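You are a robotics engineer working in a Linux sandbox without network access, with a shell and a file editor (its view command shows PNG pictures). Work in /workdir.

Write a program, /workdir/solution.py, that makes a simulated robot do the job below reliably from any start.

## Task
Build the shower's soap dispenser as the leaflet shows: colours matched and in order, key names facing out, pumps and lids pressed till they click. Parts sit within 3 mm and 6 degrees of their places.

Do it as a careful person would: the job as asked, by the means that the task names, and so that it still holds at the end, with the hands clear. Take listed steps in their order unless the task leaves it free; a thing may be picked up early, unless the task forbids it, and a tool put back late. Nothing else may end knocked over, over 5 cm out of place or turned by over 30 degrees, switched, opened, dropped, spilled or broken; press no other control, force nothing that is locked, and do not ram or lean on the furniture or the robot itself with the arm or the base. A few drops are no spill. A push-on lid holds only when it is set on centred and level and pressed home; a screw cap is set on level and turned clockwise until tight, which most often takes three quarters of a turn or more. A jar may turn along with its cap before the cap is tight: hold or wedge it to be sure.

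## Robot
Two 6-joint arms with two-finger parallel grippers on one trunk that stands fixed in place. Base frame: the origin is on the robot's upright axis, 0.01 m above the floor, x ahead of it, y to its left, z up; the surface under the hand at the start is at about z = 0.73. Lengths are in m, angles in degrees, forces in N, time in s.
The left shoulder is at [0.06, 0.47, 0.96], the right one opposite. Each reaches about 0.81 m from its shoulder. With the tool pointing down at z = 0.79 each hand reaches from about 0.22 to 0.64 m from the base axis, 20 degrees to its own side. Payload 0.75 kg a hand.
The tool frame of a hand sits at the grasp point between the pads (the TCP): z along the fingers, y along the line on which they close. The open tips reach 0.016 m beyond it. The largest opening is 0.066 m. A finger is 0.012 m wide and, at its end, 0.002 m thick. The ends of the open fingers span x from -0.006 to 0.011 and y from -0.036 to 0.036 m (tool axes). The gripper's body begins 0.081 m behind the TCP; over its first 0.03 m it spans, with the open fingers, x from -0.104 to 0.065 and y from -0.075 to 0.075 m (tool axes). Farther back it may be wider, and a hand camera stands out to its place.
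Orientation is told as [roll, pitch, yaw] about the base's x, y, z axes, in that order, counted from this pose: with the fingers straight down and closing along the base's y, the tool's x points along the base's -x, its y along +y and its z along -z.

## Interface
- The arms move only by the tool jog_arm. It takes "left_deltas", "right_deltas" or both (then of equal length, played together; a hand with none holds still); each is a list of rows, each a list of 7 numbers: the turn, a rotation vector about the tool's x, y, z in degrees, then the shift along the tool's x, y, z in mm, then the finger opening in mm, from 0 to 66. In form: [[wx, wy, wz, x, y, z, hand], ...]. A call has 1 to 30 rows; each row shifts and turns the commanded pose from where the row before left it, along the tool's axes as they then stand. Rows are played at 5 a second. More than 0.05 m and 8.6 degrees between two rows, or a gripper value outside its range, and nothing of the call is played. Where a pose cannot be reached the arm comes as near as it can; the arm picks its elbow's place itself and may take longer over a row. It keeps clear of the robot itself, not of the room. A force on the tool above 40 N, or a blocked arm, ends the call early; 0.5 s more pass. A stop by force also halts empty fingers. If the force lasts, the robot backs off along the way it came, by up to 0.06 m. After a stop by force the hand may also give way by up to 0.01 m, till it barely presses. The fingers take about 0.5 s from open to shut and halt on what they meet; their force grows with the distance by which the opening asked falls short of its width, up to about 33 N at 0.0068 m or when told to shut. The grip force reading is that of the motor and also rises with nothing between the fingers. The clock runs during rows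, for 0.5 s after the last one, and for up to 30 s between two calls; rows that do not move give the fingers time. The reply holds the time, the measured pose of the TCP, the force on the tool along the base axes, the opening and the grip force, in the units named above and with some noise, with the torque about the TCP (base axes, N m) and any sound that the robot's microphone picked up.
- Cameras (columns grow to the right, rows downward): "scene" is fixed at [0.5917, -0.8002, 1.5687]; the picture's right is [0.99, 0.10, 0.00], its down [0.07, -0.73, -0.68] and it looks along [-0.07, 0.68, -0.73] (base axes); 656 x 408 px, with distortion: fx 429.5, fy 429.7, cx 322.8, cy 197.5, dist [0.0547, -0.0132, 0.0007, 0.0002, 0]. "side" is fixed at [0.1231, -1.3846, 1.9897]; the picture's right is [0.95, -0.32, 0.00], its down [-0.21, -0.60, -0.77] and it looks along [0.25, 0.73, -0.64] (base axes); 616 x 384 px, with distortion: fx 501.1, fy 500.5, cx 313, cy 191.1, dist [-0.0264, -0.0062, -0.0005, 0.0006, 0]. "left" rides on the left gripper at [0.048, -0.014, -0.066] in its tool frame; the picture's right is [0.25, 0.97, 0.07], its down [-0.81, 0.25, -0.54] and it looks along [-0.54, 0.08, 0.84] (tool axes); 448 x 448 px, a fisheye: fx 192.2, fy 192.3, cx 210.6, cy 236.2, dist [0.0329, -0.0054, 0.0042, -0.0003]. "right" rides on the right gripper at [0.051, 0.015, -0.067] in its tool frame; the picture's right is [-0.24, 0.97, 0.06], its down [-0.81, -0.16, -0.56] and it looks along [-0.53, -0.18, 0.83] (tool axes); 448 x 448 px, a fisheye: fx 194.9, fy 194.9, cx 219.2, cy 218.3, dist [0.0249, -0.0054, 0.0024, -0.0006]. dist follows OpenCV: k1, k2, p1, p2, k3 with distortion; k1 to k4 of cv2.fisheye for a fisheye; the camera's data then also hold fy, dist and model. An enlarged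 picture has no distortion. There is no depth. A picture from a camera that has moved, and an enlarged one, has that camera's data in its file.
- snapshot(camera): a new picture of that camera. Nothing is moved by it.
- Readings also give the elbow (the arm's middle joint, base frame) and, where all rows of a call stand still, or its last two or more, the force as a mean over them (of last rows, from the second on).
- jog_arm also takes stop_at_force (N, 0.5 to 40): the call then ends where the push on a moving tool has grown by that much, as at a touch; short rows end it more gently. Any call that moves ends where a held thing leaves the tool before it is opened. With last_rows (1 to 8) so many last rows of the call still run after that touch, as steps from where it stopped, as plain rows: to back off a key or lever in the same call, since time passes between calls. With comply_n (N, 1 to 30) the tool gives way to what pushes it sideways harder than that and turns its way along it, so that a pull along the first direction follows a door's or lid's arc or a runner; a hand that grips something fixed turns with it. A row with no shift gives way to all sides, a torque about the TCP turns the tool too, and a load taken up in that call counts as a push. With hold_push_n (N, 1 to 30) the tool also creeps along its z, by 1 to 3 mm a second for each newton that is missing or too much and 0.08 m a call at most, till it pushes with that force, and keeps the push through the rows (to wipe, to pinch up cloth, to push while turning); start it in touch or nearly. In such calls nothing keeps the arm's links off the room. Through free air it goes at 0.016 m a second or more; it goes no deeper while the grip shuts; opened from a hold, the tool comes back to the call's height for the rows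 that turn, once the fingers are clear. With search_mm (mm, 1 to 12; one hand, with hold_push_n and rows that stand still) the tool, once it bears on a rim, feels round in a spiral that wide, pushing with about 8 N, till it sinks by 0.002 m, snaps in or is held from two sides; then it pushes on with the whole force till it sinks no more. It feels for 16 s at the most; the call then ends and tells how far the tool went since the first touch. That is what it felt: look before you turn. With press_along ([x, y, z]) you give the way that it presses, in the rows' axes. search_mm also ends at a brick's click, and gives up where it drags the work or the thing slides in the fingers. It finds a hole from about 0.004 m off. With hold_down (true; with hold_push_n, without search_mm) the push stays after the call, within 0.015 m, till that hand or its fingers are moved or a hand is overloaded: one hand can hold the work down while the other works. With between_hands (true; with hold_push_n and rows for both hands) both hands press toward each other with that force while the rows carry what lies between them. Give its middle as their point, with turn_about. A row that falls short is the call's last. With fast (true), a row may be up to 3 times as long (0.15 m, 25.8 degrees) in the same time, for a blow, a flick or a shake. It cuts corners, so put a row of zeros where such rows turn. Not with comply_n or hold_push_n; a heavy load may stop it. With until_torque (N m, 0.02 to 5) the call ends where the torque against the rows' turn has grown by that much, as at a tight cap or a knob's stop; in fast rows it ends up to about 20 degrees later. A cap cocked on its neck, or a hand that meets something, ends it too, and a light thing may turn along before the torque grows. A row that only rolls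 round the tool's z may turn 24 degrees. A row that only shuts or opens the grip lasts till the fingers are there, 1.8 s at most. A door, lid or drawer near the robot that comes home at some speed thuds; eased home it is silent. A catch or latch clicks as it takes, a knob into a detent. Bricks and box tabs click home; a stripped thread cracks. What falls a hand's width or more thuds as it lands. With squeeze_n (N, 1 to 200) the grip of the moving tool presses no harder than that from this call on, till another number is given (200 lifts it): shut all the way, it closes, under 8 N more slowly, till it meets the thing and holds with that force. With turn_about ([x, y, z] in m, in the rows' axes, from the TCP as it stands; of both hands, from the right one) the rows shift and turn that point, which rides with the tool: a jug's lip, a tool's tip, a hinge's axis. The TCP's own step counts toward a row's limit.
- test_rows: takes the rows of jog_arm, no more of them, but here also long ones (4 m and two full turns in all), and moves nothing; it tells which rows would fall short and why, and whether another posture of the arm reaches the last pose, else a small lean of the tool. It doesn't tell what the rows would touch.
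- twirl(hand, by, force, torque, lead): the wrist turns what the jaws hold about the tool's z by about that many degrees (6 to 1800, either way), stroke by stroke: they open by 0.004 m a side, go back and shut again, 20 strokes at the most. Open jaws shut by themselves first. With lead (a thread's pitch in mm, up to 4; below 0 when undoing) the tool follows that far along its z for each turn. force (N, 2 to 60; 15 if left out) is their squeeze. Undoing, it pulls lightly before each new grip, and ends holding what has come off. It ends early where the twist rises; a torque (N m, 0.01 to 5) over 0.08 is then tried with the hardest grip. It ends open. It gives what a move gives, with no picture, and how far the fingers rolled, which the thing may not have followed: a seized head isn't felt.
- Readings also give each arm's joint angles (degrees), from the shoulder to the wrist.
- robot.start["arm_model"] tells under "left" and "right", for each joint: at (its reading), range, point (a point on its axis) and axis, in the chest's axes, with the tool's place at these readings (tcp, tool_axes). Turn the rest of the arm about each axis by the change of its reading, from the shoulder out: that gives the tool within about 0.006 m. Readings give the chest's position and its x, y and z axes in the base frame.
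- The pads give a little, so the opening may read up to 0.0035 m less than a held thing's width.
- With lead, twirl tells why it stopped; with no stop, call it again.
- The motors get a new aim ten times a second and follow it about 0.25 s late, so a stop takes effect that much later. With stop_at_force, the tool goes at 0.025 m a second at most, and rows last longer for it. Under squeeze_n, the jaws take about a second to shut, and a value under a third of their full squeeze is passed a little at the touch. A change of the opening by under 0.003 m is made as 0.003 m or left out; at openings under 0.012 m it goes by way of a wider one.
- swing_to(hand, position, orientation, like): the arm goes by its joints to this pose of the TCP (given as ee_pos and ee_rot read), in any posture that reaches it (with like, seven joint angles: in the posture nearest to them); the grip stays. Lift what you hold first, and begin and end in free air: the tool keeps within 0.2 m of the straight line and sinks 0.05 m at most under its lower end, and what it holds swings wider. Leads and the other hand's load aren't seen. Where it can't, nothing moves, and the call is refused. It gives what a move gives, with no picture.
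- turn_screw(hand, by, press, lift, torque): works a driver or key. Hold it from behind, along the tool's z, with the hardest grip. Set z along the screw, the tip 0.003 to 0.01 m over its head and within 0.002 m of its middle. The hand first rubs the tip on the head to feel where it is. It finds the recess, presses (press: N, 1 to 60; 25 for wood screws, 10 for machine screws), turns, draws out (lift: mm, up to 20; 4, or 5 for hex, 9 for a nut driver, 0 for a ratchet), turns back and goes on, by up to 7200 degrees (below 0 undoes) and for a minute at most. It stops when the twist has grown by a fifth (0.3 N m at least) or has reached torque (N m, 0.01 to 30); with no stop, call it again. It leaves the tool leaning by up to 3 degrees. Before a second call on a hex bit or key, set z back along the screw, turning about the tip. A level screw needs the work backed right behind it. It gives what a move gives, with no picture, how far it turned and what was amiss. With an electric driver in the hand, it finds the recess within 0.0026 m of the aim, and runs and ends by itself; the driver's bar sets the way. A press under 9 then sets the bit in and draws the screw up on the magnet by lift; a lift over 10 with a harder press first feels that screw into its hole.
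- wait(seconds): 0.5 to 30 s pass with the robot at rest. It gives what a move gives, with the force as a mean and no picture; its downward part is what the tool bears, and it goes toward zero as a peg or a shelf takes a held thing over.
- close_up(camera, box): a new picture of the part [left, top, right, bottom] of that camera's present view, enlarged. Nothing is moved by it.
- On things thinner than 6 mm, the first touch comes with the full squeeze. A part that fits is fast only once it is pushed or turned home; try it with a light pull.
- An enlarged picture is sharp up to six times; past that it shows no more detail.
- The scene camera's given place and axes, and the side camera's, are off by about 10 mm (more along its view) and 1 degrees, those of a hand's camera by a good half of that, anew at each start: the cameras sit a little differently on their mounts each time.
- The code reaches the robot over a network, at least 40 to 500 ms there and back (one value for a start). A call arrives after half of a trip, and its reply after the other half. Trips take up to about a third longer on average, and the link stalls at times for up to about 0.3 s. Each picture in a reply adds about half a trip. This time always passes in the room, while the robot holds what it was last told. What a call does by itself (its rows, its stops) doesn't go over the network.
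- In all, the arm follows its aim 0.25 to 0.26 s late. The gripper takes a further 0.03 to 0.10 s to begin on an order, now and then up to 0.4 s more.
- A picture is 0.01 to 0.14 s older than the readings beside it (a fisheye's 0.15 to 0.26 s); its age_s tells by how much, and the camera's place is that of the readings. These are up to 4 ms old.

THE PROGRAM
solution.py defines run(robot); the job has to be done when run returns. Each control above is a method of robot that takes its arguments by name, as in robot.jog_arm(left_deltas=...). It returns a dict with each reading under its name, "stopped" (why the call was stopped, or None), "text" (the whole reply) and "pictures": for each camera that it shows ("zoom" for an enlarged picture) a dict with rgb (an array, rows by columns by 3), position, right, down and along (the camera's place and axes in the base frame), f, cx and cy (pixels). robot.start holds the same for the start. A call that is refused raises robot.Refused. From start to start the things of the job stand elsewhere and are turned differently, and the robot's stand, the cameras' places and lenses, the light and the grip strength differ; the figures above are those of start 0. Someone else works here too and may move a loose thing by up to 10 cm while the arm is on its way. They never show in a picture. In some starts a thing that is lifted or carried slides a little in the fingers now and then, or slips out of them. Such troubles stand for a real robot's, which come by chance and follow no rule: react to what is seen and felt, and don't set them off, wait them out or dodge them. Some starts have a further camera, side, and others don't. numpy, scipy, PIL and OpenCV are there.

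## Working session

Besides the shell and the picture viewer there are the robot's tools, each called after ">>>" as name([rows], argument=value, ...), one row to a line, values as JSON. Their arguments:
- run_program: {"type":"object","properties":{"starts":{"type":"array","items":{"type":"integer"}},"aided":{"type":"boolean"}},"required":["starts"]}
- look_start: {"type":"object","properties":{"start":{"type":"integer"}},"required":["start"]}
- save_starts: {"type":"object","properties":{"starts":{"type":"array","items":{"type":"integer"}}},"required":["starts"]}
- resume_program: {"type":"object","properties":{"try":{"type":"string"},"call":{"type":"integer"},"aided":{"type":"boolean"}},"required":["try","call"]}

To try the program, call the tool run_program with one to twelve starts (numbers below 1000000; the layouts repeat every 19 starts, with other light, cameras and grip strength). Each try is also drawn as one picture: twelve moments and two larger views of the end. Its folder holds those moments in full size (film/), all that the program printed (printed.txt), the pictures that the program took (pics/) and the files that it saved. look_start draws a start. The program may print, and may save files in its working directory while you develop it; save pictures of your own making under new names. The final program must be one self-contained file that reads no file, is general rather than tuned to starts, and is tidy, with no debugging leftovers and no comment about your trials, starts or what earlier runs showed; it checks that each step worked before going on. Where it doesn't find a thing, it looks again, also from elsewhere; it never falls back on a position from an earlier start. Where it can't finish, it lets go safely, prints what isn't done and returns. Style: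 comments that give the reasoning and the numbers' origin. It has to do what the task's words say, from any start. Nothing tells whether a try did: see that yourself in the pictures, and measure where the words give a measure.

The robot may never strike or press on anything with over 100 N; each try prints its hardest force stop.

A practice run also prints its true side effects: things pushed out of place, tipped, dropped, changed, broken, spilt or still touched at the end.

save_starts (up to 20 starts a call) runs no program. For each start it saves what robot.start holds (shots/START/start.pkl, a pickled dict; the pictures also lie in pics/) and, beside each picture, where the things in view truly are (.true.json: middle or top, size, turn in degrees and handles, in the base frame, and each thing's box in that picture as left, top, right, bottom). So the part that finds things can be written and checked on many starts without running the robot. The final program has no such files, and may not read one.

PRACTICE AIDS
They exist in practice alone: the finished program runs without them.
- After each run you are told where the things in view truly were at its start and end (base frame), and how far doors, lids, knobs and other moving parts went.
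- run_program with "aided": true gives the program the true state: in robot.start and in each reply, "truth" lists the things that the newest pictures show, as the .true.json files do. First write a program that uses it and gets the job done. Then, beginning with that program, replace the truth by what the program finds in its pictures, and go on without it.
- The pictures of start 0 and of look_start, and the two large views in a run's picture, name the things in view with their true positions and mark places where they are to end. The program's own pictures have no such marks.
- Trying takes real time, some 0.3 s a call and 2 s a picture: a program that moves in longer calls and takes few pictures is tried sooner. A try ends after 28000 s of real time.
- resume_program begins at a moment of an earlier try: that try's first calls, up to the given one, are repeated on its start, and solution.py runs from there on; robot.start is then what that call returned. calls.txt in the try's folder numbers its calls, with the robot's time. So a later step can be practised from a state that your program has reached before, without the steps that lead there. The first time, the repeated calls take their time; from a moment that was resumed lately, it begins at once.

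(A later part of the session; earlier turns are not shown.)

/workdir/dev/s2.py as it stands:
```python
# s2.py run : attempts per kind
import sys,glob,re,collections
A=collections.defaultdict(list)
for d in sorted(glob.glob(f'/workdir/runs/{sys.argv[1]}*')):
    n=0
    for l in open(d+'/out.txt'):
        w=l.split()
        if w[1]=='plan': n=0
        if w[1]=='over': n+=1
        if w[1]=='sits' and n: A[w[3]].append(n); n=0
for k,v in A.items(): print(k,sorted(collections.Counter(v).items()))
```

>>> run_program(starts=[150,151,152,153,154,155,156,157,164,165,160])

```text
start 150: the program ran to its end; ended at 2562 s after 1247 calls; force stops 0; side effects: none; picture: runs/037_start150/film.png
truly, at the start (base frame, m): check valve middle [0.362, -0.072, 0.758], turned -78.0 degrees; green push key middle [0.536, 0.225, 0.764], turned -176.0 degrees; green soap tank middle [0.46, 0.453, 0.79], turned -8.0 degrees; filling strainer middle [0.669, 0.365, 0.763], turned 92.0 degrees; check valve middle [0.253, -0.324, 0.758], turned -20.0 degrees; orange push key middle [0.385, -0.244, 0.764], turned 9.0 degrees; orange soap tank middle [0.313, 0.437, 0.79], turned 21.0 degrees; filling strainer middle [0.413, -0.088, 0.763], turned 60.0 degrees; check valve middle [0.493, 0.308, 0.758], turned -23.0 degrees; purple push key middle [0.347, -0.165, 0.764], turned -84.0 degrees; purple soap tank middle [0.622, 0.497, 0.79], turned -60.0 degrees; filling strainer middle [0.591, 0.352, 0.763], turned -89.0 degrees; lock bar middle [0.287, 0.04, 0.752], turned -93.0 degrees; soap pump middle [0.423, 0.606, 0.764], turned 28.0 degrees; green tank lid middle [0.462, -0.142, 0.76], turned -174.0 degrees; soap pump middle [0.513, 0.079, 0.764],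 turned -84.0 degrees
truly, at the end (base frame, m): check valve middle [0.446, 0.013, 0.828], turned -82.0 degrees; green push key middle [0.416, 0.163, 0.803], turned -93.0 degrees; green soap tank middle [0.454, 0.161, 0.858], turned -70.0 degrees; filling strainer middle [0.45, 0.087, 0.9], turned 59.0 degrees; check valve middle [0.45, 0.087, 0.828], turned -90.0 degrees; orange push key middle [0.412, 0.089, 0.803], turned -93.0 degrees; orange soap tank middle [0.45, 0.087, 0.858], turned -22.0 degrees; filling strainer middle [0.447, 0.013, 0.9], turned 115.0 degrees; check valve middle [0.454, 0.162, 0.828], turned -60.0 degrees; purple push key middle [0.408, 0.015, 0.803], turned -93.0 degrees; purple soap tank middle [0.446, 0.013, 0.858], turned -113.0 degrees; filling strainer middle [0.454, 0.161, 0.9], turned -130.0 degrees; lock bar middle [0.45, 0.088, 0.929], turned -93.0 degrees; soap pump middle [0.45, 0.087, 0.801], turned -173.0 degrees; green tank lid middle [0.454, 0.161, 0.907], turned 154.0 degrees; soap pump middle [0.446, 0.013, 0.801], turned -170.0 degrees
Done: the dispenser is built.
calls 1247 wall 2153 in calls 1585 cpu 185 clock 2562 MB 279

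start 151: the program ran to its end; ended at 2847 s after 1207 calls; force stops 0; side effects: none; picture: runs/037_start151/film.png
truly, at the start (base frame, m): check valve middle [0.42, -0.1, 0.758], turned -172.0 degrees; green push key middle [0.572, -0.332, 0.765], turned -66.0 degrees; green soap tank middle [0.662, 0.445, 0.791], turned 17.0 degrees; filling strainer middle [0.342, -0.065, 0.764], turned 58.0 degrees; check valve middle [0.533, 0.326, 0.758], turned -27.0 degrees; orange push key middle [0.488, 0.479, 0.765], turned 72.0 degrees; orange soap tank middle [0.531, 0.591, 0.791], turned 148.0 degrees; filling strainer middle [0.764, 0.418, 0.764], turned 101.0 degrees; check valve middle [0.368, -0.151, 0.758], turned 98.0 degrees; purple push key middle [0.602, 0.124, 0.765], turned -32.0 degrees; purple soap tank middle [0.592, 0.199, 0.791], turned 15.0 degrees; filling strainer middle [0.615, -0.095, 0.764], turned -79.0 degrees; lock bar middle [0.332, 0.268, 0.752], turned -92.0 degrees; soap pump middle [0.478, -0.053, 0.765], turned 138.0 degrees; green tank lid middle [0.432, 0.33, 0.76], turned -177.0 degrees; soap pump middle [0.612, 0.024, 0.765], turned -75.0 degrees
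truly, at the end (base frame, m): green push key middle [0.453, 0.23, 0.804], turned -96.0 degrees; green soap tank middle [0.491, 0.226, 0.861], turned -49.0 degrees; filling strainer middle [0.484, 0.149, 0.903], turned 83.0 degrees; orange push key middle [0.445, 0.154, 0.804], turned -96.0 degrees; orange soap tank middle [0.483, 0.15, 0.861], turned 73.0 degrees; filling strainer middle [0.491, 0.226, 0.903], turned 95.0 degrees; check valve middle [0.484, 0.151, 0.83], turned 142.0 degrees; purple push key middle [0.437, 0.079, 0.804], turned -96.0 degrees; purple soap tank middle [0.476, 0.075, 0.861], turned -7.0 degrees; filling strainer middle [0.476, 0.075, 0.903], turned -45.0 degrees; lock bar middle [0.483, 0.151, 0.933], turned -96.0 degrees; soap pump middle [0.483, 0.15, 0.802], turned -122.0 degrees; green tank lid middle [0.491, 0.226, 0.911], turned 57.0 degrees; soap pump middle [0.491, 0.226, 0.802], turned 174.0 degrees; orange tank lid middle [0.483, 0.15, 0.911], turned 51.0 degrees; soap pump middle [0.476, 0.075, 0.802], turned 159.0 degrees
! Setback: the purple tank is not where it was 764
! Setback: the left arm was stopped: stopped in row 9 (left hand): the held thing left the tool; the commanded pose is now the measured one 829
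! Setback: the orange tank has slipped out of the fingers 830
Done: the dispenser is built.
calls 1207 wall 2292 in calls 1703 cpu 204 clock 2846 MB 275

start 152: the program ran to its end; ended at 1740 s after 840 calls; force stops 0; side effects: none; picture: runs/037_start152/film.png
truly, at the start (base frame, m): check valve middle [0.509, -0.376, 0.743], turned 137.0 degrees; green push key middle [0.731, -0.217, 0.749], turned -32.0 degrees; green soap tank middle [0.68, 0.129, 0.775], turned 11.0 degrees; filling strainer middle [0.661, -0.06, 0.749], turned -77.0 degrees; check valve middle [0.478, 0.133, 0.743], turned 5.0 degrees; orange push key middle [0.571, -0.405, 0.749], turned -166.0 degrees; orange soap tank middle [0.339, 0.461, 0.775], turned -77.0 degrees; filling strainer middle [0.518, 0.301, 0.749], turned 22.0 degrees; check valve middle [0.742, -0.31, 0.743], turned 40.0 degrees; purple push key middle [0.525, -0.251, 0.749], turned 19.0 degrees; purple soap tank middle [0.556, 0.178, 0.775], turned 2.0 degrees; filling strainer middle [0.748, -0.423, 0.749], turned -36.0 degrees; lock bar middle [0.452, -0.091, 0.737], turned -72.0 degrees; soap pump middle [0.457, 0.234, 0.749], turned -122.0 degrees; green tank lid middle [0.34, 0.127, 0.745], turned -88.0 degrees; soap pump middle [0.667, -0.138, 0.749], turned 157.0 degrees
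truly, at the end (base frame, m): check valve middle [0.523, -0.005, 0.815], turned -149.0 degrees; green push key middle [0.466, 0.058, 0.789], turned -76.0 degrees; green soap tank middle [0.504, 0.068, 0.846], turned -45.0 degrees; filling strainer middle [0.722, -0.054, 0.749], turned -79.0 degrees; orange push key middle [0.485, -0.015, 0.789], turned -76.0 degrees; orange soap tank middle [0.522, -0.006, 0.846], turned 147.0 degrees; filling strainer middle [0.518, 0.301, 0.749], turned 22.0 degrees; check valve middle [0.541, -0.079, 0.815], turned 36.0 degrees; purple push key middle [0.503, -0.089, 0.789], turned -76.0 degrees; purple soap tank middle [0.541, -0.079, 0.846], turned 36.0 degrees; filling strainer middle [0.748, -0.423, 0.749], turned -36.0 degrees; lock bar middle [0.594, 0.359, 0.737], turned -59.0 degrees; soap pump middle [0.522, -0.006, 0.787], turned 174.0 degrees; green tank lid middle [0.34, 0.127, 0.745], turned -88.0 degrees; soap pump middle [0.541, -0.079, 0.787], turned 141.0 degrees; orange tank lid middle [0.379, 0.392, 0.745], turned -155.0 degrees
! Setback: the grey strainer is not where it was 228
! Setback: no way was found to bring the grey strainer to its seat 834
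! Setback: no way was found to bring the grey strainer to its seat 834
! Setback: no way was found to bring the grey strainer to its seat 834
! Setback: no way was found to bring the grey strainer to its seat 834
! Setback: no way was found to bring the grey strainer to its seat 834
! Setback: no way was found to bring the grey strainer to its seat 834
! Setback: no way was found to bring the grey strainer to its seat 834
! Setback: no way was found to bring the grey strainer to its seat 834
Not done, since no way was found to bring the grey strainer to its seat. Steps left: strainer, lid, bar.
calls 840 wall 1597 in calls 1045 cpu 191 clock 1740 MB 279

start 153: the program ran to its end; ended at 1890 s after 961 calls; force stops 0; side effects: none; picture: runs/037_start153/film.png
truly, at the start (base frame, m): check valve middle [0.327, -0.052, 0.758], turned -176.0 degrees; green push key middle [0.329, 0.534, 0.764], turned -4.0 degrees; green soap tank middle [0.356, 0.692, 0.79], turned 151.0 degrees; filling strainer middle [0.442, 0.15, 0.764], turned 60.0 degrees; check valve middle [0.43, 0.069, 0.758], turned -33.0 degrees; orange push key middle [0.303, 0.1, 0.764], turned -124.0 degrees; orange soap tank middle [0.623, 0.353, 0.79], turned 110.0 degrees; filling strainer middle [0.564, 0.305, 0.764], turned -165.0 degrees; check valve middle [0.525, 0.268, 0.758], turned -115.0 degrees; purple push key middle [0.559, 0.445, 0.764], turned 165.0 degrees; purple soap tank middle [0.271, 0.575, 0.79], turned 39.0 degrees; filling strainer middle [0.368, 0.142, 0.764], turned -42.0 degrees; lock bar middle [0.302, 0.304, 0.752], turned 109.0 degrees; soap pump middle [0.532, 0.027, 0.764], turned 25.0 degrees; green tank lid middle [0.584, 0.677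, 0.76], turned 122.0 degrees; soap pump middle [0.285, 0.667, 0.764], turned -7.0 degrees
truly, at the end (base frame, m): check valve middle [0.449, 0.278, 0.828], turned -179.0 degrees; green push key middle [0.389, 0.419, 0.803], turned -81.0 degrees; green soap tank middle [0.427, 0.425, 0.859], turned 69.0 degrees; filling strainer middle [0.438, 0.351, 0.9], turned 89.0 degrees; check valve middle [0.437, 0.351, 0.828], turned -5.0 degrees; orange push key middle [0.4, 0.345, 0.803], turned -81.0 degrees; orange soap tank middle [0.438, 0.351, 0.859], turned 69.0 degrees; filling strainer middle [0.426, 0.426, 0.9], turned 164.0 degrees; check valve middle [0.427, 0.424, 0.828], turned -176.0 degrees; purple push key middle [0.412, 0.272, 0.803], turned -81.0 degrees; purple soap tank middle [0.449, 0.278, 0.859], turned -42.0 degrees; filling strainer middle [0.45, 0.278, 0.9], turned -43.0 degrees; lock bar middle [0.437, 0.351, 0.929], turned 99.0 degrees; soap pump middle [0.426, 0.425, 0.801], turned -142.0 degrees; green tank lid middle [0.427, 0.425, 0.907], turned 151.0 degrees; soap pump middle [0.449, 0.278, 0.801], turned 129.0 degrees
Done: the dispenser is built.
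calls 961 wall 1623 in calls 1175 cpu 163 clock 1890 MB 290

start 154: the program ran to its end; ended at 2791 s after 1396 calls; force stops 0; side effects: none; picture: runs/037_start154/film.png
truly, at the start (base frame, m): check valve middle [0.299, -0.26, 0.753], turned -173.0 degrees; green push key middle [0.428, -0.353, 0.76], turned 79.0 degrees; green soap tank middle [0.36, 0.263, 0.787], turned -119.0 degrees; filling strainer middle [0.536, 0.025, 0.759], turned 42.0 degrees; check valve middle [0.415, -0.19, 0.753], turned 46.0 degrees; orange push key middle [0.574, -0.067, 0.76], turned 147.0 degrees; orange soap tank middle [0.405, 0.414, 0.787], turned 65.0 degrees; filling strainer middle [0.533, -0.165, 0.759], turned -23.0 degrees; check valve middle [0.643, -0.382, 0.753], turned -80.0 degrees; purple push key middle [0.55, -0.345, 0.76], turned -49.0 degrees; purple soap tank middle [0.432, 0.313, 0.787], turned 174.0 degrees; filling strainer middle [0.588, 0.276, 0.759], turned -76.0 degrees; lock bar middle [0.355, 0.002, 0.747], turned -83.0 degrees; soap pump middle [0.509, 0.256, 0.76], turned 6.0 degrees; green tank lid middle [0.329, -0.378, 0.755], turned 88.0 degrees; soap pump middle [0.437, -0.246, 0.76], turned -89.0 degrees
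truly, at the end (base frame, m): check valve middle [0.435, 0.134, 0.831], turned 44.0 degrees; green push key middle [0.398, 0.131, 0.801], turned -86.0 degrees; green soap tank middle [0.437, 0.134, 0.859], turned -169.0 degrees; filling strainer middle [0.443, 0.057, 0.903], turned 17.0 degrees; check valve middle [0.448, -0.021, 0.827], turned 180.0 degrees; orange push key middle [0.403, 0.054, 0.801], turned -86.0 degrees; orange soap tank middle [0.442, 0.057, 0.859], turned 29.0 degrees; filling strainer middle [0.448, -0.022, 0.903], turned 21.0 degrees; check valve middle [0.443, 0.057, 0.827], turned -35.0 degrees; purple push key middle [0.409, -0.024, 0.801], turned -86.0 degrees; purple soap tank middle [0.449, -0.022, 0.859], turned -173.0 degrees; filling strainer middle [0.437, 0.134, 0.903], turned -121.0 degrees; lock bar middle [0.443, 0.057, 0.933], turned -86.0 degrees; soap pump middle [0.443, 0.057, 0.799], turned -178.0 degrees; green tank lid middle [0.437, 0.134, 0.91], turned -178.0 degrees; soap pump middle [0.449, -0.021, 0.799], turned 173.0 degrees
! Setback: the green tank does not go into its seat 1017
Done: the dispenser is built.
calls 1396 wall 2468 in calls 1868 cpu 212 clock 2791 MB 275

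start 155: the program ran to its end; ended at 2282 s after 1190 calls; force stops 0; side effects: none; picture: runs/037_start155/film.png
truly, at the start (base frame, m): check valve middle [0.427, 0.162, 0.761], turned 174.0 degrees; green push key middle [0.502, -0.007, 0.767], turned 20.0 degrees; green soap tank middle [0.505, 0.336, 0.794], turned -20.0 degrees; filling strainer middle [0.583, 0.388, 0.767], turned -90.0 degrees; check valve middle [0.398, -0.21, 0.761], turned 9.0 degrees; orange push key middle [0.237, 0.758, 0.767], turned 39.0 degrees; orange soap tank middle [0.405, 0.821, 0.794], turned 177.0 degrees; filling strainer middle [0.355, 0.481, 0.767], turned 40.0 degrees; check valve middle [0.562, 0.118, 0.761], turned 109.0 degrees; purple push key middle [0.589, -0.107, 0.767], turned 74.0 degrees; purple soap tank middle [0.56, 0.626, 0.794], turned 126.0 degrees; filling strainer middle [0.378, 0.581, 0.767], turned 162.0 degrees; lock bar middle [0.292, 0.243, 0.755], turned 115.0 degrees; soap pump middle [0.58, -0.172, 0.767], turned 139.0 degrees; green tank lid middle [0.562, 0.037, 0.763], turned 96.0 degrees; soap pump middle [0.448, 0.563, 0.767], turned -72.0 degrees
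truly, at the end (base frame, m): check valve middle [0.418, 0.397, 0.833], turned -142.0 degrees; green push key middle [0.38, 0.388, 0.807], turned -77.0 degrees; green soap tank middle [0.417, 0.397, 0.864], turned -57.0 degrees; filling strainer middle [0.435, 0.322, 0.907], turned -107.0 degrees; check valve middle [0.435, 0.323, 0.833], turned 74.0 degrees; orange push key middle [0.396, 0.313, 0.807], turned -77.0 degrees; orange soap tank middle [0.435, 0.323, 0.864], turned 90.0 degrees; filling strainer middle [0.418, 0.398, 0.907], turned -68.0 degrees; check valve middle [0.452, 0.248, 0.833], turned 77.0 degrees; purple push key middle [0.414, 0.239, 0.807], turned -77.0 degrees; purple soap tank middle [0.452, 0.248, 0.864], turned 58.0 degrees; filling strainer middle [0.453, 0.249, 0.907], turned 86.0 degrees; lock bar middle [0.435, 0.322, 0.937], turned 103.0 degrees; soap pump middle [0.452, 0.248, 0.806], turned 129.0 degrees; green tank lid middle [0.417, 0.397, 0.915], turned 88.0 degrees; soap pump middle [0.435, 0.322, 0.806], turned -157.0 degrees
Done: the dispenser is built.
calls 1190 wall 2058 in calls 1474 cpu 194 clock 2282 MB 290

start 156: the program ran to its end; ended at 2729 s after 1364 calls; force stops 0; side effects: none; picture: runs/037_start156/film.png
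truly, at the start (base frame, m): check valve middle [0.579, -0.364, 0.748], turned -167.0 degrees; green push key middle [0.684, 0.327, 0.754], turned 129.0 degrees; green soap tank middle [0.446, 0.347, 0.78], turned -147.0 degrees; filling strainer middle [0.777, 0.461, 0.754], turned 7.0 degrees; check valve middle [0.413, 0.126, 0.748], turned 73.0 degrees; orange push key middle [0.469, -0.075, 0.754], turned -40.0 degrees; orange soap tank middle [0.477, 0.56, 0.78], turned 76.0 degrees; filling strainer middle [0.408, -0.245, 0.754], turned -12.0 degrees; check valve middle [0.689, 0.543, 0.748], turned 62.0 degrees; purple push key middle [0.566, -0.053, 0.754], turned 137.0 degrees; purple soap tank middle [0.615, 0.045, 0.78], turned 160.0 degrees; filling strainer middle [0.622, -0.138, 0.754], turned 132.0 degrees; lock bar middle [0.321, 0.074, 0.742], turned -102.0 degrees; soap pump middle [0.577, 0.325, 0.754], turned -39.0 degrees; green tank lid middle [0.504, 0.385, 0.75], turned -99.0 degrees; soap pump middle [0.41, -0.324, 0.754], turned -174.0 degrees
truly, at the end (base frame, m): check valve middle [0.509, 0.182, 0.822], turned -34.0 degrees; green push key middle [0.473, 0.184, 0.793], turned -97.0 degrees; green soap tank middle [0.51, 0.18, 0.848], turned 166.0 degrees; check valve middle [0.501, 0.107, 0.818], turned 76.0 degrees; orange push key middle [0.464, 0.111, 0.793], turned -97.0 degrees; orange soap tank middle [0.501, 0.106, 0.848], turned 0.0 degrees; filling strainer middle [0.51, 0.179, 0.889], turned 0.0 degrees; purple push key middle [0.455, 0.038, 0.793], turned -97.0 degrees; purple soap tank middle [0.492, 0.033, 0.848], turned 143.0 degrees; filling strainer middle [0.493, 0.033, 0.889], turned 174.0 degrees; lock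 bar middle [0.501, 0.107, 0.918], turned -97.0 degrees; soap pump middle [0.511, 0.18, 0.791], turned -170.0 degrees; green tank lid middle [0.51, 0.179, 0.898], turned -140.0 degrees; soap pump middle [0.492, 0.033, 0.791], turned 166.0 degrees; orange tank lid middle [0.501, 0.106, 0.897], turned -120.0 degrees; soap pump middle [0.501, 0.106, 0.791], turned -177.0 degrees
! Setback: the green tank does not go into its seat 939
Done: the dispenser is built.
calls 1364 wall 2367 in calls 1809 cpu 188 clock 2729 MB 276

start 157: the program ran to its end; ended at 2013 s after 967 calls; force stops 0; side effects: none; picture: runs/037_start157/film.png
truly, at the start (base frame, m): check valve middle [0.653, -0.196, 0.746], turned 71.0 degrees; green push key middle [0.639, 0.208, 0.753], turned -112.0 degrees; green soap tank middle [0.557, 0.016, 0.779], turned -36.0 degrees; filling strainer middle [0.446, 0.178, 0.752], turned -45.0 degrees; check valve middle [0.358, -0.35, 0.746], turned 84.0 degrees; orange push key middle [0.604, -0.476, 0.753], turned 63.0 degrees; orange soap tank middle [0.339, 0.161, 0.779], turned 83.0 degrees; filling strainer middle [0.61, -0.05, 0.752], turned -67.0 degrees; check valve middle [0.516, 0.139, 0.746], turned -59.0 degrees; purple push key middle [0.492, -0.533, 0.753], turned 121.0 degrees; purple soap tank middle [0.497, 0.388, 0.779], turned -78.0 degrees; filling strainer middle [0.614, -0.143, 0.752], turned 172.0 degrees; lock bar middle [0.33, -0.012, 0.741], turned -115.0 degrees; soap pump middle [0.287, 0.293, 0.753], turned -121.0 degrees; green tank lid middle [0.412, -0.49, 0.748], turned 169.0 degrees; soap pump middle [0.435, -0.43, 0.753], turned 170.0 degrees
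truly, at the end (base frame, m): check valve middle [0.462, 0.009, 0.819], turned 100.0 degrees; green push key middle [0.423, 0.005, 0.793], turned -84.0 degrees; green soap tank middle [0.462, 0.009, 0.85], turned -42.0 degrees; filling strainer middle [0.463, 0.009, 0.892], turned -121.0 degrees; check valve middle [0.477, -0.142, 0.819], turned 136.0 degrees; orange push key middle [0.431, -0.07, 0.793], turned -84.0 degrees; orange soap tank middle [0.47, -0.067, 0.85], turned 118.0 degrees; filling strainer middle [0.47, -0.067, 0.892], turned -52.0 degrees; purple push key middle [0.438, -0.146, 0.793], turned -84.0 degrees; purple soap tank middle [0.477, -0.142, 0.85], turned -32.0 degrees; filling strainer middle [0.478, -0.142, 0.892], turned -132.0 degrees; lock bar middle [0.47, -0.067, 0.922], turned -84.0 degrees; soap pump middle [0.47, -0.067, 0.791], turned 166.0 degrees; green tank lid middle [0.462, 0.009, 0.9], turned -79.0 degrees; soap pump middle [0.477, -0.142, 0.791], turned 166.0 degrees; orange tank lid middle [0.47, -0.067, 0.9], turned -142.0 degrees
Done: the dispenser is built.
calls 967 wall 1806 in calls 1248 cpu 178 clock 2013 MB 279

start 164: the program ran to its end; ended at 2269 s after 1121 calls; force stops 0; side effects: none; picture: runs/037_start164/film.png
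truly, at the start (base frame, m): check valve middle [0.515, -0.041, 0.755], turned -124.0 degrees; green push key middle [0.333, 0.438, 0.761], turned -160.0 degrees; green soap tank middle [0.59, 0.284, 0.787], turned 153.0 degrees; filling strainer middle [0.527, 0.764, 0.76], turned 54.0 degrees; check valve middle [0.364, -0.122, 0.755], turned -118.0 degrees; orange push key middle [0.37, 0.055, 0.761], turned -162.0 degrees; orange soap tank middle [0.34, 0.765, 0.787], turned 142.0 degrees; filling strainer middle [0.493, 0.081, 0.76], turned -71.0 degrees; check valve middle [0.525, -0.171, 0.755], turned -175.0 degrees; purple push key middle [0.395, 0.581, 0.761], turned -4.0 degrees; purple soap tank middle [0.616, 0.386, 0.787], turned 148.0 degrees; filling strainer middle [0.441, -0.04, 0.76], turned 10.0 degrees; lock bar middle [0.309, 0.249, 0.749], turned 79.0 degrees; soap pump middle [0.288, -0.107, 0.761], turned -155.0 degrees; green tank lid middle [0.581, 0.09, 0.756], turned 30.0 degrees; soap pump middle [0.477, 0.499, 0.761], turned -163.0 degrees
truly, at the end (base frame, m): check valve middle [0.462, 0.369, 0.825], turned -46.0 degrees; green push key middle [0.424, 0.369, 0.8], turned -91.0 degrees; green soap tank middle [0.462, 0.369, 0.855], turned 112.0 degrees; filling strainer middle [0.462, 0.369, 0.897], turned -36.0 degrees; check valve middle [0.458, 0.22, 0.825], turned -99.0 degrees; orange push key middle [0.422, 0.295, 0.8], turned -91.0 degrees; orange soap tank middle [0.46, 0.294, 0.855], turned 48.0 degrees; filling strainer middle [0.46, 0.294, 0.897], turned -52.0 degrees; check valve middle [0.46, 0.294, 0.825], turned -68.0 degrees; purple push key middle [0.42, 0.221, 0.8], turned -91.0 degrees; purple soap tank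 middle [0.458, 0.221, 0.855], turned 107.0 degrees; filling strainer middle [0.457, 0.221, 0.897], turned 26.0 degrees; lock bar middle [0.46, 0.294, 0.926], turned 89.0 degrees; soap pump middle [0.458, 0.22, 0.798], turned 139.0 degrees; green tank lid middle [0.462, 0.369, 0.904], turned 140.0 degrees; soap pump middle [0.462, 0.368, 0.798], turned 86.0 degrees
! Setback: the grey pump is not where it was 232
Done: the dispenser is built.
calls 1121 wall 1973 in calls 1436 cpu 184 clock 2269 MB 279

start 165: the program ran to its end; ended at 2574 s after 1356 calls; force stops 0; side effects: none; picture: runs/037_start165/film.png
truly, at the start (base frame, m): check valve middle [0.562, 0.359, 0.756], turned 14.0 degrees; green push key middle [0.678, 0.34, 0.762], turned 110.0 degrees; green soap tank middle [0.603, 0.274, 0.789], turned 96.0 degrees; filling strainer middle [0.57, -0.209, 0.762], turned 119.0 degrees; check valve middle [0.431, -0.06, 0.756], turned 25.0 degrees; orange push key middle [0.322, -0.181, 0.762], turned 77.0 degrees; orange soap tank middle [0.39, 0.496, 0.789], turned 37.0 degrees; filling strainer middle [0.612, 0.18, 0.762], turned -84.0 degrees; check valve middle [0.547, -0.099, 0.756], turned 150.0 degrees; purple push key middle [0.357, 0.695, 0.762], turned 148.0 degrees; purple soap tank middle [0.546, 0.441, 0.789], turned 55.0 degrees; filling strainer middle [0.621, 0.553, 0.762], turned 45.0 degrees; lock bar middle [0.342, 0.195, 0.75], turned 77.0 degrees; soap pump middle [0.356, -0.109, 0.762], turned -92.0 degrees; green tank lid middle [0.72, 0.487, 0.758], turned 168.0 degrees; soap pump middle [0.583, 0.052, 0.762], turned 90.0 degrees
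truly, at the end (base frame, m): check valve middle [0.479, 0.222, 0.83], turned -46.0 degrees; green push key middle [0.444, 0.303, 0.804], turned -94.0 degrees; green soap tank middle [0.484, 0.3, 0.862], turned 53.0 degrees; check valve middle [0.474, 0.145, 0.83], turned 18.0 degrees; orange push key middle [0.439, 0.225, 0.804], turned -94.0 degrees; orange soap tank middle [0.479, 0.223, 0.862], turned -17.0 degrees; filling strainer middle [0.479, 0.223, 0.906], turned -87.0 degrees; check valve middle [0.484, 0.301, 0.83], turned 67.0 degrees; purple push key middle [0.434, 0.147, 0.804], turned -94.0 degrees; purple soap tank middle [0.474, 0.144, 0.862], turned -19.0 degrees; filling strainer middle [0.475, 0.144, 0.906], turned -8.0 degrees; lock bar middle [0.479, 0.222, 0.936], turned 86.0 degrees; soap pump middle [0.484, 0.301, 0.802], turned -143.0 degrees; green tank lid middle [0.484, 0.3, 0.913], turned 105.0 degrees; soap pump middle [0.479, 0.223, 0.802], turned -153.0 degrees; orange tank lid middle [0.479, 0.223, 0.913], turned -22.0 degrees
! Setback: the purple tank does not go into its seat 957
Done: the dispenser is built.
calls 1356 wall 2295 in calls 1709 cpu 209 clock 2574 MB 278

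start 160: the program ran to its end; ended at 2516 s after 1293 calls; force stops 0; side effects: none; picture: runs/037_start160/film.png
truly, at the start (base frame, m): check valve middle [0.501, 0.177, 0.755], turned 99.0 degrees; green push key middle [0.572, -0.269, 0.762], turned 65.0 degrees; green soap tank middle [0.677, 0.023, 0.789], turned 98.0 degrees; filling strainer middle [0.623, -0.164, 0.761], turned -169.0 degrees; check valve middle [0.423, -0.089, 0.755], turned 77.0 degrees; orange push key middle [0.412, -0.279, 0.762], turned -61.0 degrees; orange soap tank middle [0.558, 0.48, 0.789], turned -177.0 degrees; filling strainer middle [0.379, 0.358, 0.761], turned -163.0 degrees; check valve middle [0.519, -0.367, 0.755], turned 75.0 degrees; purple push key middle [0.663, 0.183, 0.762], turned -86.0 degrees; purple soap tank middle [0.599, 0.294, 0.789], turned -174.0 degrees; filling strainer middle [0.692, -0.207, 0.761], turned 90.0 degrees; lock bar middle [0.376, 0.157, 0.749], turned -85.0 degrees; soap pump middle [0.679, -0.077, 0.762], turned -19.0 degrees; green tank lid middle [0.501, 0.433, 0.757], turned 148.0 degrees; soap pump middle [0.532, -0.542, 0.762], turned -168.0 degrees
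truly, at the end (base frame, m): check valve middle [0.547, 0.07, 0.83], turned 37.0 degrees; green push key middle [0.507, 0.073, 0.803], turned -94.0 degrees; green soap tank middle [0.548, 0.07, 0.862], turned 126.0 degrees; filling strainer middle [0.536, -0.088, 0.907], turned -143.0 degrees; check valve middle [0.541, -0.009, 0.83], turned 22.0 degrees; orange push key middle [0.5, -0.006, 0.803], turned -94.0 degrees; orange soap tank middle [0.541, -0.009, 0.862], turned 118.0 degrees; filling strainer middle [0.548, 0.071, 0.907], turned 24.0 degrees; purple push key middle [0.495, -0.085, 0.803], turned -94.0 degrees; purple soap tank middle [0.536, -0.088, 0.862], turned -159.0 degrees; filling strainer middle [0.541, -0.009, 0.907], turned 104.0 degrees; lock bar middle [0.541, -0.009, 0.937], turned -94.0 degrees; soap pump middle [0.547, 0.07, 0.802], turned -136.0 degrees; green tank lid middle [0.548, 0.07, 0.914], turned 35.0 degrees; soap pump middle [0.535, -0.088, 0.802], turned 161.0 degrees; orange tank lid middle [0.541, -0.009, 0.914], turned -138.0 degrees
! Setback: the left arm was stopped: out of reach 181
! Setback: the blue valve is not where it was 472
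! Setback: the left arm was stopped: stopped in row 9 (left hand): the held thing left the tool; the commanded pose is now the measured one 841
! Setback: the green tank has slipped out of the fingers 842
! Setback: the right arm was stopped: out of reach 1223
Done: the dispenser is built.
calls 1293 wall 2121 in calls 1531 cpu 209 clock 2516 MB 285
```

```bash
cd /workdir && cat dev/o.sh && python3 dev/s2.py 037 | cut -c1-260; grep -n "sits blue valve" runs/037_start15[46]/out.txt runs/037_start165/out.txt
```

```text
#!/bin/bash
# o.sh run a b : out.txt lines of those calls
awk -v a=$2 -v b=$3 '$1>=a && $1<=b' /workdir/runs/$1/out.txt | sed 's/  */ /g; s/\[ /[/g; s/ \]/]/g' | cut -c1-${4:-170}
pump [(1, 23), (2, 5), (3, 1), (4, 2), (5, 2)]
valve [(1, 30), (2, 3)]
key [(1, 24), (2, 4), (3, 1), (4, 1), (5, 1), (7, 1), (13, 1)]
tank [(1, 31), (2, 2)]
strainer [(1, 29), (2, 1)]
lid [(1, 25), (2, 3), (3, 1), (4, 1)]
bar [(1, 8), (2, 1), (3, 1)]
runs/037_start154/out.txt:134:470 sits blue valve [ 0.7  0.2  0.  -0.1  0.5  0.3]
runs/037_start154/out.txt:145:513 sits blue valve [ 0.  -1.  -0.  -0.1 -0.1  0.2]
runs/037_start154/out.txt:155:554 sits blue valve [-0.1  0.1  0.   0.3 -0.2  0.1]
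runs/037_start156/out.txt:105:379 sits blue valve [-0.2  0.5 -0.  -0.  -0.1 -0. ]
runs/037_start156/out.txt:122:450 sits blue valve [-0.7 -0.7  0.   0.5 -0.   0.2]
runs/037_start156/out.txt:132:482 sits blue valve [ 0.3  0.3 -0.   0.2  0.2  0.2]
runs/037_start165/out.txt:116:438 sits blue valve [ 0.1 -0.1 -0.  -0.5  0.1  0. ]
runs/037_start165/out.txt:132:502 sits blue valve [ 0.1  0.4 -0.  -0.5 -0.1  0. ]
runs/037_start165/out.txt:144:541 sits blue valve [ 0.1  0.4 -0.   0.2 -0.3  0. ]
```

```bash
cd /workdir && ls runs/037_start154 | grep -v jpg; ls runs/037_start154/film; grep -n "plan\|sits\|Setback" runs/037_start154/out.txt | cut -c1-200 | sed -n 1,80p
```

```text
calls.txt
film
film.png
log.pkl
out.txt
pics
printed.txt
solution.py
state_1017.z
state_1075.z
state_1117.z
state_1159.z
state_1199.z
state_1243.z
state_1285.z
state_1351.z
state_1396.z
state_162.z
state_285.z
state_352.z
state_428.z
state_470.z
state_513.z
state_554.z
state_621.z
state_686.z
state_744.z
state_777.z
state_818.z
00_0s.png
01_56s.png
02_119s.png
03_257s.png
04_421s.png
05_652s.png
06_899s.png
07_1107s.png
08_1368s.png
09_1866s.png
10_2293s.png
11_2791s.png
33:162 plan grey bar 6.4 moves 2 left grip 72 [1.8 0.4]
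37:176 plan grey bar 4.2 moves 2 left grip 72 [0. 0.]
41:190 plan grey pump 7.4 moves 2 left grip 25 [0.8 0.6]
47:214 plan grey pump 4.0 moves 1 left grip 31 [0.5 1.5]
74:285 sits grey pump [ 0.4  0.5  0.  -0.2  0.5 -0. ]
75:285 plan grey pump 5.2 moves 1 right grip 29 [0.2 3. ]
102:352 sits grey pump [-0.  -0.7 -0.   0.6  0.1  0.2]
103:352 plan grey pump 6.4 moves 2 left grip 37 [0.1 0.1]
109:383 plan grey pump 4.3 moves 1 left grip 30 [0.3 2. ]
124:428 sits grey pump [ 0.5  0.  -0.   0.2  0.6 -0.1]
125:428 plan blue valve 3.4 moves 1 right grip 2 [0.1 1.3]
134:470 sits blue valve [ 0.7  0.2  0.  -0.1  0.5  0.3]
135:470 plan blue valve 4.1 moves 1 right grip 4 [0.2 1.9]
145:513 sits blue valve [ 0.  -1.  -0.  -0.1 -0.1  0.2]
146:513 plan blue valve 3.4 moves 1 right grip 34 [0.1 1.3]
155:554 sits blue valve [-0.1  0.1  0.   0.3 -0.2  0.1]
156:554 plan green key 4.4 moves 2 right grip 72 [0.  0.1]
162:582 plan green key 2.3 moves 1 left grip 142 [0.1 0.2]
175:621 sits green key [-0.1 -0.1 -0.3  0.  -0.2  0.6]
176:621 plan orange key 5.0 moves 2 right grip 105 [0.4 0.3]
182:650 plan orange key 2.3 moves 1 left grip 108 [0.  0.3]
193:686 sits orange key [-1.1 -0.  -0.1 -0.2 -1.1  1.1]
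194:686 plan purple key 2.9 moves 1 right grip 142 [0.3 0.6]
212:744 sits purple key [ 0.1  0.2  0.3  0.4 -0.3  0.7]
213:744 plan purple tank 2.3 moves 1 left grip 34 [0.3 0.1]
222:777 sits purple tank [-0.1  0.1  0.  -0.2  0.2 -0.1]
223:777 plan orange tank 2.1 moves 1 left grip 35 [0.1 0. ]
232:818 sits orange tank [-0.   0.1  0.   0.  -0.4  0. ]
233:818 plan green tank 2.0 moves 1 left grip 0 [0. 0.]
278:1017 ! Setback: the green tank does not go into its seat 1017
279:1019 plan green tank 4.0 moves 2 left grip 36 [0. 0.]
283:1036 plan green tank 2.0 moves 1 left grip 0 [0. 0.]
294:1075 sits green tank [-0.1  0.1 -0.   0.3 -0.1  0.3]
295:1075 plan grey strainer 2.8 moves 1 right grip 35 [0.  0.8]
305:1117 sits grey strainer [ 0.1 -0.1 -0.   0.8  0.9 -0.2]
306:1117 plan grey strainer 4.9 moves 1 left grip 4 [1.5 1.5]
315:1159 sits grey strainer [-0.1  0.1  0.  -0.2  0.6 -0.3]
316:1159 plan grey strainer 2.1 moves 1 left grip 35 [0.  0.1]
326:1199 sits grey strainer [ 0.1  0.2  0.   0.4  0.1 -0. ]
327:1199 plan purple lid 3.1 moves 1 left grip 33 [0.7 0.4]
338:1243 sits purple lid [-0.   0.2 -0.  -0.6 -0.3  0.1]
339:1243 plan orange lid 2.8 moves 1 left grip 1 [0.2 0.6]
352:1285 sits orange lid [ 0.2  0.1  0.   0.6  0.4 -0.2]
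353:1285 plan green lid 4.4 moves 2 right grip 1 [0.  0.1]
359:1311 plan green lid 2.2 moves 1 left grip 35 [0.  0.2]
374:1351 sits green lid [ 0.4  0.2 -0.  -0.3 -0.2  0.1]
375:1351 plan grey bar 2.2 moves 1 left grip 35 [0.1 0.1]
385:1389 sits grey bar [ 0.5 -0.   0.   0.5  0.  -0.3]
```

```bash
cd /workdir && dev/o.sh 037_start154 777 1075; echo; dev/o.sh 037_start156 720 1000
```

```text
777 look [-0.1 0.1 0. -0.2 0.2 -0.1] moved [-0.1 0.1 0. -0.2 0.2 -0.1] [0.91, 0.82] 0.94
777 sits purple tank [-0.1 0.1 0. -0.2 0.2 -0.1]
777 plan orange tank 2.1 moves 1 left grip 35 [0.1 0.]
787 orange tank found [0.2 0.2 -0. 0.2 1.4 0.] 0.95
791 grip [-1. -0.1 -0.6] [-0. -0.1 -0.1 -0.9 0.1 -0.6] -1.6
800 look [-0.3 0. 0. -1.7 -1.7 45.3] moved [0.1 -0.4 0.1 0.3 -0.2 0.1] [0.9, 0.83] 0.88
805 look [0.1 0.1 0. 0.2 0.7 29.5] moved [0. -0.4 -0.2 0.2 -0.2 0.1] [0.9, 0.84] 0.89
811 over [0.1 -0.2 -0. 0.4 0.3 12.9]
812 lower [0. 0.1 0.1 -0.6 -0. 4.3] [-1.6 2. -0.1]
813 lower [-0.3 0. 0.1 0.1 -0.2 0.1] [1.7 -3.1 7.5]
818 look [-0. 0.1 0. 0. -0.4 0.] moved [0. 0.1 0. -0.1 -0.4 0.] [0.94, 0.86] 0.9
818 sits orange tank [-0. 0.1 0. 0. -0.4 0.]
818 plan green tank 2.0 moves 1 left grip 0 [0. 0.]
828 green tank found [0.1 0.1 -0. -0. 1. 0.1] 0.92
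833 grip [0.4 0.1 -0.1] [0.1 -0.8 0. -0.7 -0.2 0.1] -1.6
842 look [-0. -0.3 -0. -0.7 -0.4 43.6] moved [-0.3 -1. -0.1 -1.6 -0.4 -0.6] [0.64, 0.58] 0.78
842 best fit green tank [0.64 0.64 0.64 0.63 0.64 0.63 0.63] [-0.1 0.1 2. -0.1 -0.1 -0.1]
845 look [0.1 -0.3 0. 1.2 0.3 32.2] moved [-0.1 0. -0.1 -0.1 0. 0.4] [0.64, 0.59] 0.75
845 best fit green tank [0.64 0.63 0.65 0.62 0.62 0.66 0.63] [0. -0.6 4.1 0.7 0.1 -0.]
853 over [-0.2 -1.3 0. 2.5 -0.2 21.1]
854 lower [-0.2 -0.8 0. 2.4 -0.2 21.2] [-8.5 9.2 19.1]
862 over [-0.3 -1.4 0. 2.7 -0.3 21.]
863 lower [-0.2 -1. 0.1 2.7 -0.5 21.1] [-7.8 9.3 20.7]
871 over [-0.2 -1.1 0.1 2.1 -0.3 20.9]
872 lower [-0.2 -1.1 0.1 2.6 -0.5 20.9] [-4. 5.2 20.5]
875 look [-0.1 0.2 0. 0.8 0.1 21.3] moved [0.4 1. 0. 0.2 -0.1 -0.2] [0.6, 0.66] 0.74
875 best fit green tank [0.66 0.65 0.64 0.66 0.63 0.64 0.65] [0. -0. -0.4 -0.1 0. 0.1]
889 over [-0.3 -1. 0.1 2.3 -0.2 20.9]
890 lower [-0.2 -0.8 0. 1.9 -0.2 20.9] [-6. 7.8 20.7]
898 over [-0.2 -1.2 0. 2.1 -0.4 20.8]
899 lower [-0.2 -0.9 0. 2.1 0.1 20.8] [-4.7 7.1 21.5]
907 over [-0.1 -1. 0.3 1.8 -0.4 20.8]
908 lower [-0.2 -1.2 0.2 2.6 1.5 20.7] [2.8 2.1 23.4]
911 look [-0. -0. 0. 0.6 -0. 21.3] moved [0.2 0.6 0. 0.2 -0. -0.8] [0.63, 0.66] 0.74
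911 best fit green tank [0.66 0.65 0.64 0.63 0.62 0.65 0.66] [1.2 0.8 -0.9 -0.7 0.4 -0.1]
925 over [-0.2 -1.1 -0. 2.1 -0.9 20.8]
926 lower [-0.1 -1. 0.1 1.4 0. 20.8] [-5.6 11.3 21.8]
934 over [-0.4 -1.2 -0.2 1.9 -1.2 20.4]
935 lower [-0.3 -0.7 -0.2 1.9 -2. 20.6] [-7.3 6.7 20.7]
943 over [-0.3 -1.4 -0.1 1.9 -0.9 20.7]
944 lower [-0.2 -1.2 -0.1 3.2 -0.4 20.6] [-1.7 4.5 20.5]
947 look [-0.1 0.1 0. 0.5 0. 21.3] moved [0.2 0.7 -0. 0.5 0.7 -0.9] [0.61, 0.66] 0.77
947 best fit green tank [0.65 0.66 0.65 0.65 0.65 0.63 0.63] [-0. -0.1 -8.3 0.1 -0. 0.1]
961 over [-0. -1. 0.1 2. -0.3 21.]
962 lower [-0. -1. -0. 1.7 0.7 20.8] [-9. 12.2 23.7]
970 over [-0. -1.3 -0. 1.7 -0.3 21.]
971 lower [-0.1 -1.5 0.1 3.3 -0.1 20.9] [0.3 5.2 24.6]
979 over [0.1 -1.2 0.1 1.7 -0.4 20.7]
980 lower [0.1 -1.1 0. 2.2 0.9 20.7] [-2.4 8.9 25.2]
983 look [0.1 0.3 0. 0.6 0. 21.3] moved [0.2 0.9 -0. 0. 0. -0.5] [0.66, 0.65] 0.75
983 best fit green tank [0.67 0.67 0.66 0.66 0.67 0.68 0.67] [0. -0. 4.5 -0.2 -0. 0.1]
997 over [-0.1 -1.2 0.1 2.6 -0.5 21.2]
998 lower [-0.1 -1.3 -0.1 2.6 0.1 21.1] [-5.8 12. 26.4]
1006 over [-0.2 -1.4 0.1 2. -0.2 20.6]
1007 lower [-0.3 -1.4 -0. 2.9 -0.7 20.5] [-7. 9.7 24.4]
1015 over [-0. -1. 0.1 1.9 -0.5 20.5]
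1016 lower [-0.1 -1.5 0.1 2.4 1. 20.3] [2.1 6.3 32.5]
1017 ! Setback: the green tank does not go into its seat 1017
1019 plan green tank 4.0 moves 2 left grip 36 [0. 0.]
1029 best fit green tank [0.59 0.69 0.67 0.68 0.69 0.68 0.68] [0.5 -3.8 -9.4 5.7 0.6 -22.5]
1031 lower [-0.1 0.1 0.1 -0.2 -0.7 1.5] [0.6 0.1 3.3]
1032 lower [-0.1 -0.1 0. 1.3 -0.6 1.3] [-2.8 -0.4 8.3]
1036 plan green tank 2.0 moves 1 left grip 0 [0. 0.]
1042 green tank found [0.5 -0.8 -0. 1.1 0.8 -0.2] 0.83
1046 grip [0.6 -0.2 0.4] [0.1 -0.1 -0.1 0.1 -0.4 -0.] -0.7
1056 look [-0.4 2.3 -0. -3.5 -0.7 46.1] moved [0.5 2.1 -1.3 0.7 -0.2 -0.6] [0.93, 0.81] 0.82
1059 look [-0.2 0.1 -0. -0.1 -0.7 32.] moved [0.4 2.1 -0.8 0.6 -0.2 -0.5] [0.89, 0.84] 0.86
1066 over [-0. 0.1 -0. -0.5 0.2 12.8]
1067 lower [-0.2 -0.2 0.1 0.5 -0.7 7.2] [0.9 -0.9 2.3]
1068 lower [0.1 -0.1 0. 0.4 0.1 5.6] [-6.5 5.8 0.2]
1069 lower [0.1 -0.3 -0.4 0.4 -0.2 0.2] [-0.5 0.4 4.4]
1070 lower [-0. -0.1 0.2 0.8 -0.1 0.2] [-2.9 2.1 1.1]
1075 look [-0.1 0.1 -0. 0.3 -0.1 0.3] moved [-0. 0.1 0. 0.2 -0.3 0.3] [0.94, 0.88] 0.9
1075 sits green tank [-0.1 0.1 -0. 0.3 -0.1 0.3]
1075 plan grey strainer 2.8 moves 1 right grip 35 [0. 0.8]

720 grip [1. -0. 0.6] [-0.2 -0.2 -0.4 1.1 0.8 0.5] -1.6
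728 look [-1.3 0.2 -0. -0.8 -1. 45.] moved [0.4 -0.9 -0.3 0.1 0.3 -0.5] [0.83, 0.87] 0.89
731 look [-0. -0.3 0. 0.2 0.6 30.7] moved [0.5 -0.9 -0.1 0. 0.1 -0.6] [0.83, 0.86] 0.89
738 over [-0.2 -0. -0.1 1.2 0.2 13.8]
739 lower [-0. -0. 0.2 0.4 -0.8 3.9] [1.4 0.2 2.4]
740 lower [-0.2 -0. 0.6 0.7 -0.4 -0.] [-4.1 2.5 6.]
745 look [-0.1 0.1 0. 0. 0.4 -0.] moved [-0.1 0.2 0. 0.3 0.4 -0.] [0.86, 0.89] 0.93
745 sits purple tank [-0.1 0.1 0. 0. 0.4 -0.]
745 plan green tank 2.1 moves 1 left grip 0 [0. 0.]
755 green tank found [-0.6 -0.1 0. 0.5 -0.6 1.7] 0.94
761 grip [0.3 -0.6 0.7] [0.1 0.1 -0.2 -0.9 -0.2 0.7] -1.1
770 look [0.2 -0.1 -0. 0.3 0.8 47.3] moved [-0.4 0.3 -1.7 0.5 0. -0.5] [0.62, 0.57] 0.78
770 best fit green tank [0.61 0.62 0.61 0.61 0.62 0.62 0.62] [-0.1 0.1 3.7 -0. -0.1 0.]
773 look [-0.1 0.2 0. 0.9 0.1 30.9] moved [0.2 -0.1 -0.7 -0.1 0. 0.] [0.6, 0.56] 0.75
773 best fit green tank [0.6 0.58 0.59 0.6 0.58 0.61 0.59] [-0. 0. -6.6 -0. 0. -0.1]
780 over [0.2 -1. 0. 2.1 0.1 19.6]
781 lower [0.1 -0.8 0.2 2.5 0.6 19.7] [-6.5 5.7 20.6]
789 over [0.1 -1. 0. 2. 0.3 19.5]
790 lower [0.1 -0.7 0. 1.8 0.3 19.4] [-5.1 5.4 20.8]
798 over [0.1 -0.9 0.1 1.8 0.3 19.]
799 lower [-0.2 -0.8 0.1 2.2 -0.1 18.9] [-6.6 2.7 21.4]
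802 look [0.4 0.8 0. 0.5 0.2 19.6] moved [0.2 1.3 0.3 0.2 -0.1 -0.4] [0.61, 0.54] 0.8
802 best fit green tank [0.6 0.59 0.58 0.56 0.61 0.62 0.6] [-0.1 -0. 1. -0.1 0.1 0.7]
816 over [0.2 -1.1 -0.2 2.1 -0. 19.3]
817 lower [0.1 -0.7 -0.1 2.3 0.4 19.2] [-1.5 1.7 24.2]
825 over [-0. -0.9 -0.1 1.4 -0.1 18.8]
826 lower [-0. -0.6 -0.2 1.6 -0.1 18.8] [-13.3 8.8 22.]
833 over [0. -0.9 0.1 2.2 -0.2 18.5]
834 lower [-0.1 -0.8 -0. 2.3 -0.6 18.2] [-12.6 8.4 23.3]
837 look [0.5 1.4 -0. 0.8 -0.1 19.9] moved [0.7 2.4 0. 0.6 -0.1 -1.7] [0.58, 0.53] 0.8
837 best fit green tank [0.56 0.61 0.57 0.61 0.6 0.61 0.61] [1.2 1. 0.1 -0.8 0.9 0.8]
851 over [0.1 -1.2 -0.3 1.7 -0.3 19.9]
852 lower [0. -1.3 -0. 3.2 -1.5 19.7] [-7.1 2.8 23.3]
860 over [0.2 -1.1 0.1 2.8 -0.7 19.3]
861 lower [0.1 -0.9 0. 1.7 0.8 19.2] [-11.9 8. 23.7]
869 over [0. -0.8 -0.1 2. -0.2 18.9]
870 lower [0.1 -1.2 0.1 3.2 -0.5 17.3] [-7.1 1.4 28.1]
873 look [0. 1. -0. 0.4 0.1 19.7] moved [0.7 1.3 0.5 1. 0.3 -2.3] [0.6, 0.54] 0.79
873 best fit green tank [0.59 0.57 0.59 0.6 0.58 0.59 0.62] [0.4 0.7 4.8 -0.6 0.3 1.]
887 over [0. -0.9 0. 1.7 -0.2 19.3]
888 lower [-0.1 -1.1 0. 2.5 -0.1 17.8] [-12.2 9. 25.9]
895 over [-0. -1. -0.1 1.8 -0.5 17.4]
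896 lower [-0. -1.1 -0.2 2.7 -2.3 17.2] [-7.7 2. 25.1]
903 over [-0.2 -0.6 -0.3 2. -0.3 16.6]
904 lower [-0.2 -0.8 -0.3 1.6 -2.3 15.2] [-8.9 0.1 28.2]
907 look [-0. 0.2 0. 0.4 0.2 19.4] moved [0.6 0.6 0.4 0.8 0. -4.3] [0.65, 0.48] 0.79
907 best fit green tank [0.57 0.61 0.6 0.58 0.59 0.6 0.57] [0.8 0.6 -0.2 -0.5 0.5 1.3]
921 over [0. -0.9 0.3 3. -0.5 18.8]
922 lower [0.1 -1.4 0.2 3.6 1.1 16.8] [-12. 6.2 25.9]
929 over [0.1 -1.1 0.1 3.1 -0.6 16.]
930 lower [-0. -1.3 -0.1 3.9 -1.2 15.8] [-4. -1.8 25.9]
937 over [0.2 -1.2 0.2 0.9 0.1 16.2]
938 lower [-0. -0.9 -0.1 3.6 0.2 15.8] [-4.8 -1.4 19.]
939 ! Setback: the green tank does not go into its seat 939
941 TEXT heard: pop
941 plan green tank 4.2 moves 2 left grip 36 [0. 0.2]
951 best fit green tank [0.6 0.62 0.48 0.49 0.48 0.61 0.63] [-5.2 -12. -1.3 14. -4.7 -16.5]
953 lower [0.1 -0.1 -0.1 1. 0.4 1.2] [2. -0.1 3.]
954 lower [0.1 -0.2 -0. 1.3 0.3 1.] [1.5 0. 11.4]
958 plan green tank 2.1 moves 1 left grip 0 [0. 0.]
964 green tank found [0.4 1.2 -0. -1.7 0.1 0.4] 0.95
974 grip [1.7 -0.3 0.5] [-0. -0.3 -0.3 1.2 -0.2 0.5] -2.1
983 look [-0.2 0.3 -0. -0.6 -1.5 46.3] moved [0. -0.2 -0.8 0.1 0.2 -0.1] [0.91, 0.87] 0.81
986 look [-0.1 0. 0. 0.5 0.4 30.6] moved [0. -0.2 -0.1 0. 0.2 -0.] [0.92, 0.87] 0.87
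993 over [-0.1 -0.3 -0.1 0.8 0.4 13.2]
994 lower [0. -0.2 -0. 0.6 0. 6.9] [0.1 -0.4 1.6]
995 lower [0.1 0.1 -0.1 -0.1 -0.7 5.3] [-5.2 5.1 -1.4]
996 lower [0.1 -0.3 -0. 1. -0.6 0.3] [1.2 -1.7 4.6]
997 lower [0. -0.3 0. 1. -0.5 0.2] [0.6 -0.1 6.9]
```

```bash
cd /workdir && cat dev/v5.py; ls runs/037_start154 | grep jpg | sed -n '/d08/,/d11/p' | tr '\n' ' '
```

```text
# v5.py run out [width] patterns... : pack debug pictures
import sys,glob,cv2,numpy as np
d,out,h=sys.argv[1:4]; h=int(h); fs=sorted({f for p in sys.argv[4:] for f in glob.glob(f'/workdir/runs/{d}/d*{p}*.[jp][pn]g')})
rows=[[]]; W=1800
for f in fs:
    im=cv2.imread(f); im=cv2.resize(im,(im.shape[1]*h//im.shape[0],h),interpolation=cv2.INTER_AREA)[:,:W].copy(); cv2.putText(im,f.split('/')[-1][1:-4],(3,14),0,.5,(0,255,255),1)
    if sum(i.shape[1] for i in rows[-1])+im.shape[1]>W: rows.append([])
    rows[-1].append(im)
rows=[np.hstack(r) for r in rows if r]; W=max(r.shape[1] for r in rows)
cv2.imwrite(f'/workdir/pics/{out}.png',np.vstack([np.pad(r,((0,0),(0,W-r.shape[1]),(0,0))) for r in rows])); print(len(fs),len(rows))
d0800_look.jpg d0805_look.jpg d0818_look.jpg d0828_loose.jpg d0842_best.jpg d0842_look.jpg d0845_best.jpg d0845_look.jpg d0875_best.jpg d0875_look.jpg d0911_best.jpg d0911_look.jpg d0947_best.jpg d0947_look.jpg d0983_best.jpg d0983_look.jpg d1029_best.jpg d1036_loose.jpg d1042_loose.jpg d1056_look.jpg d1059_look.jpg d1075_look.jpg d1084_loose.jpg d1097_look.jpg d1102_look.jpg 
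```

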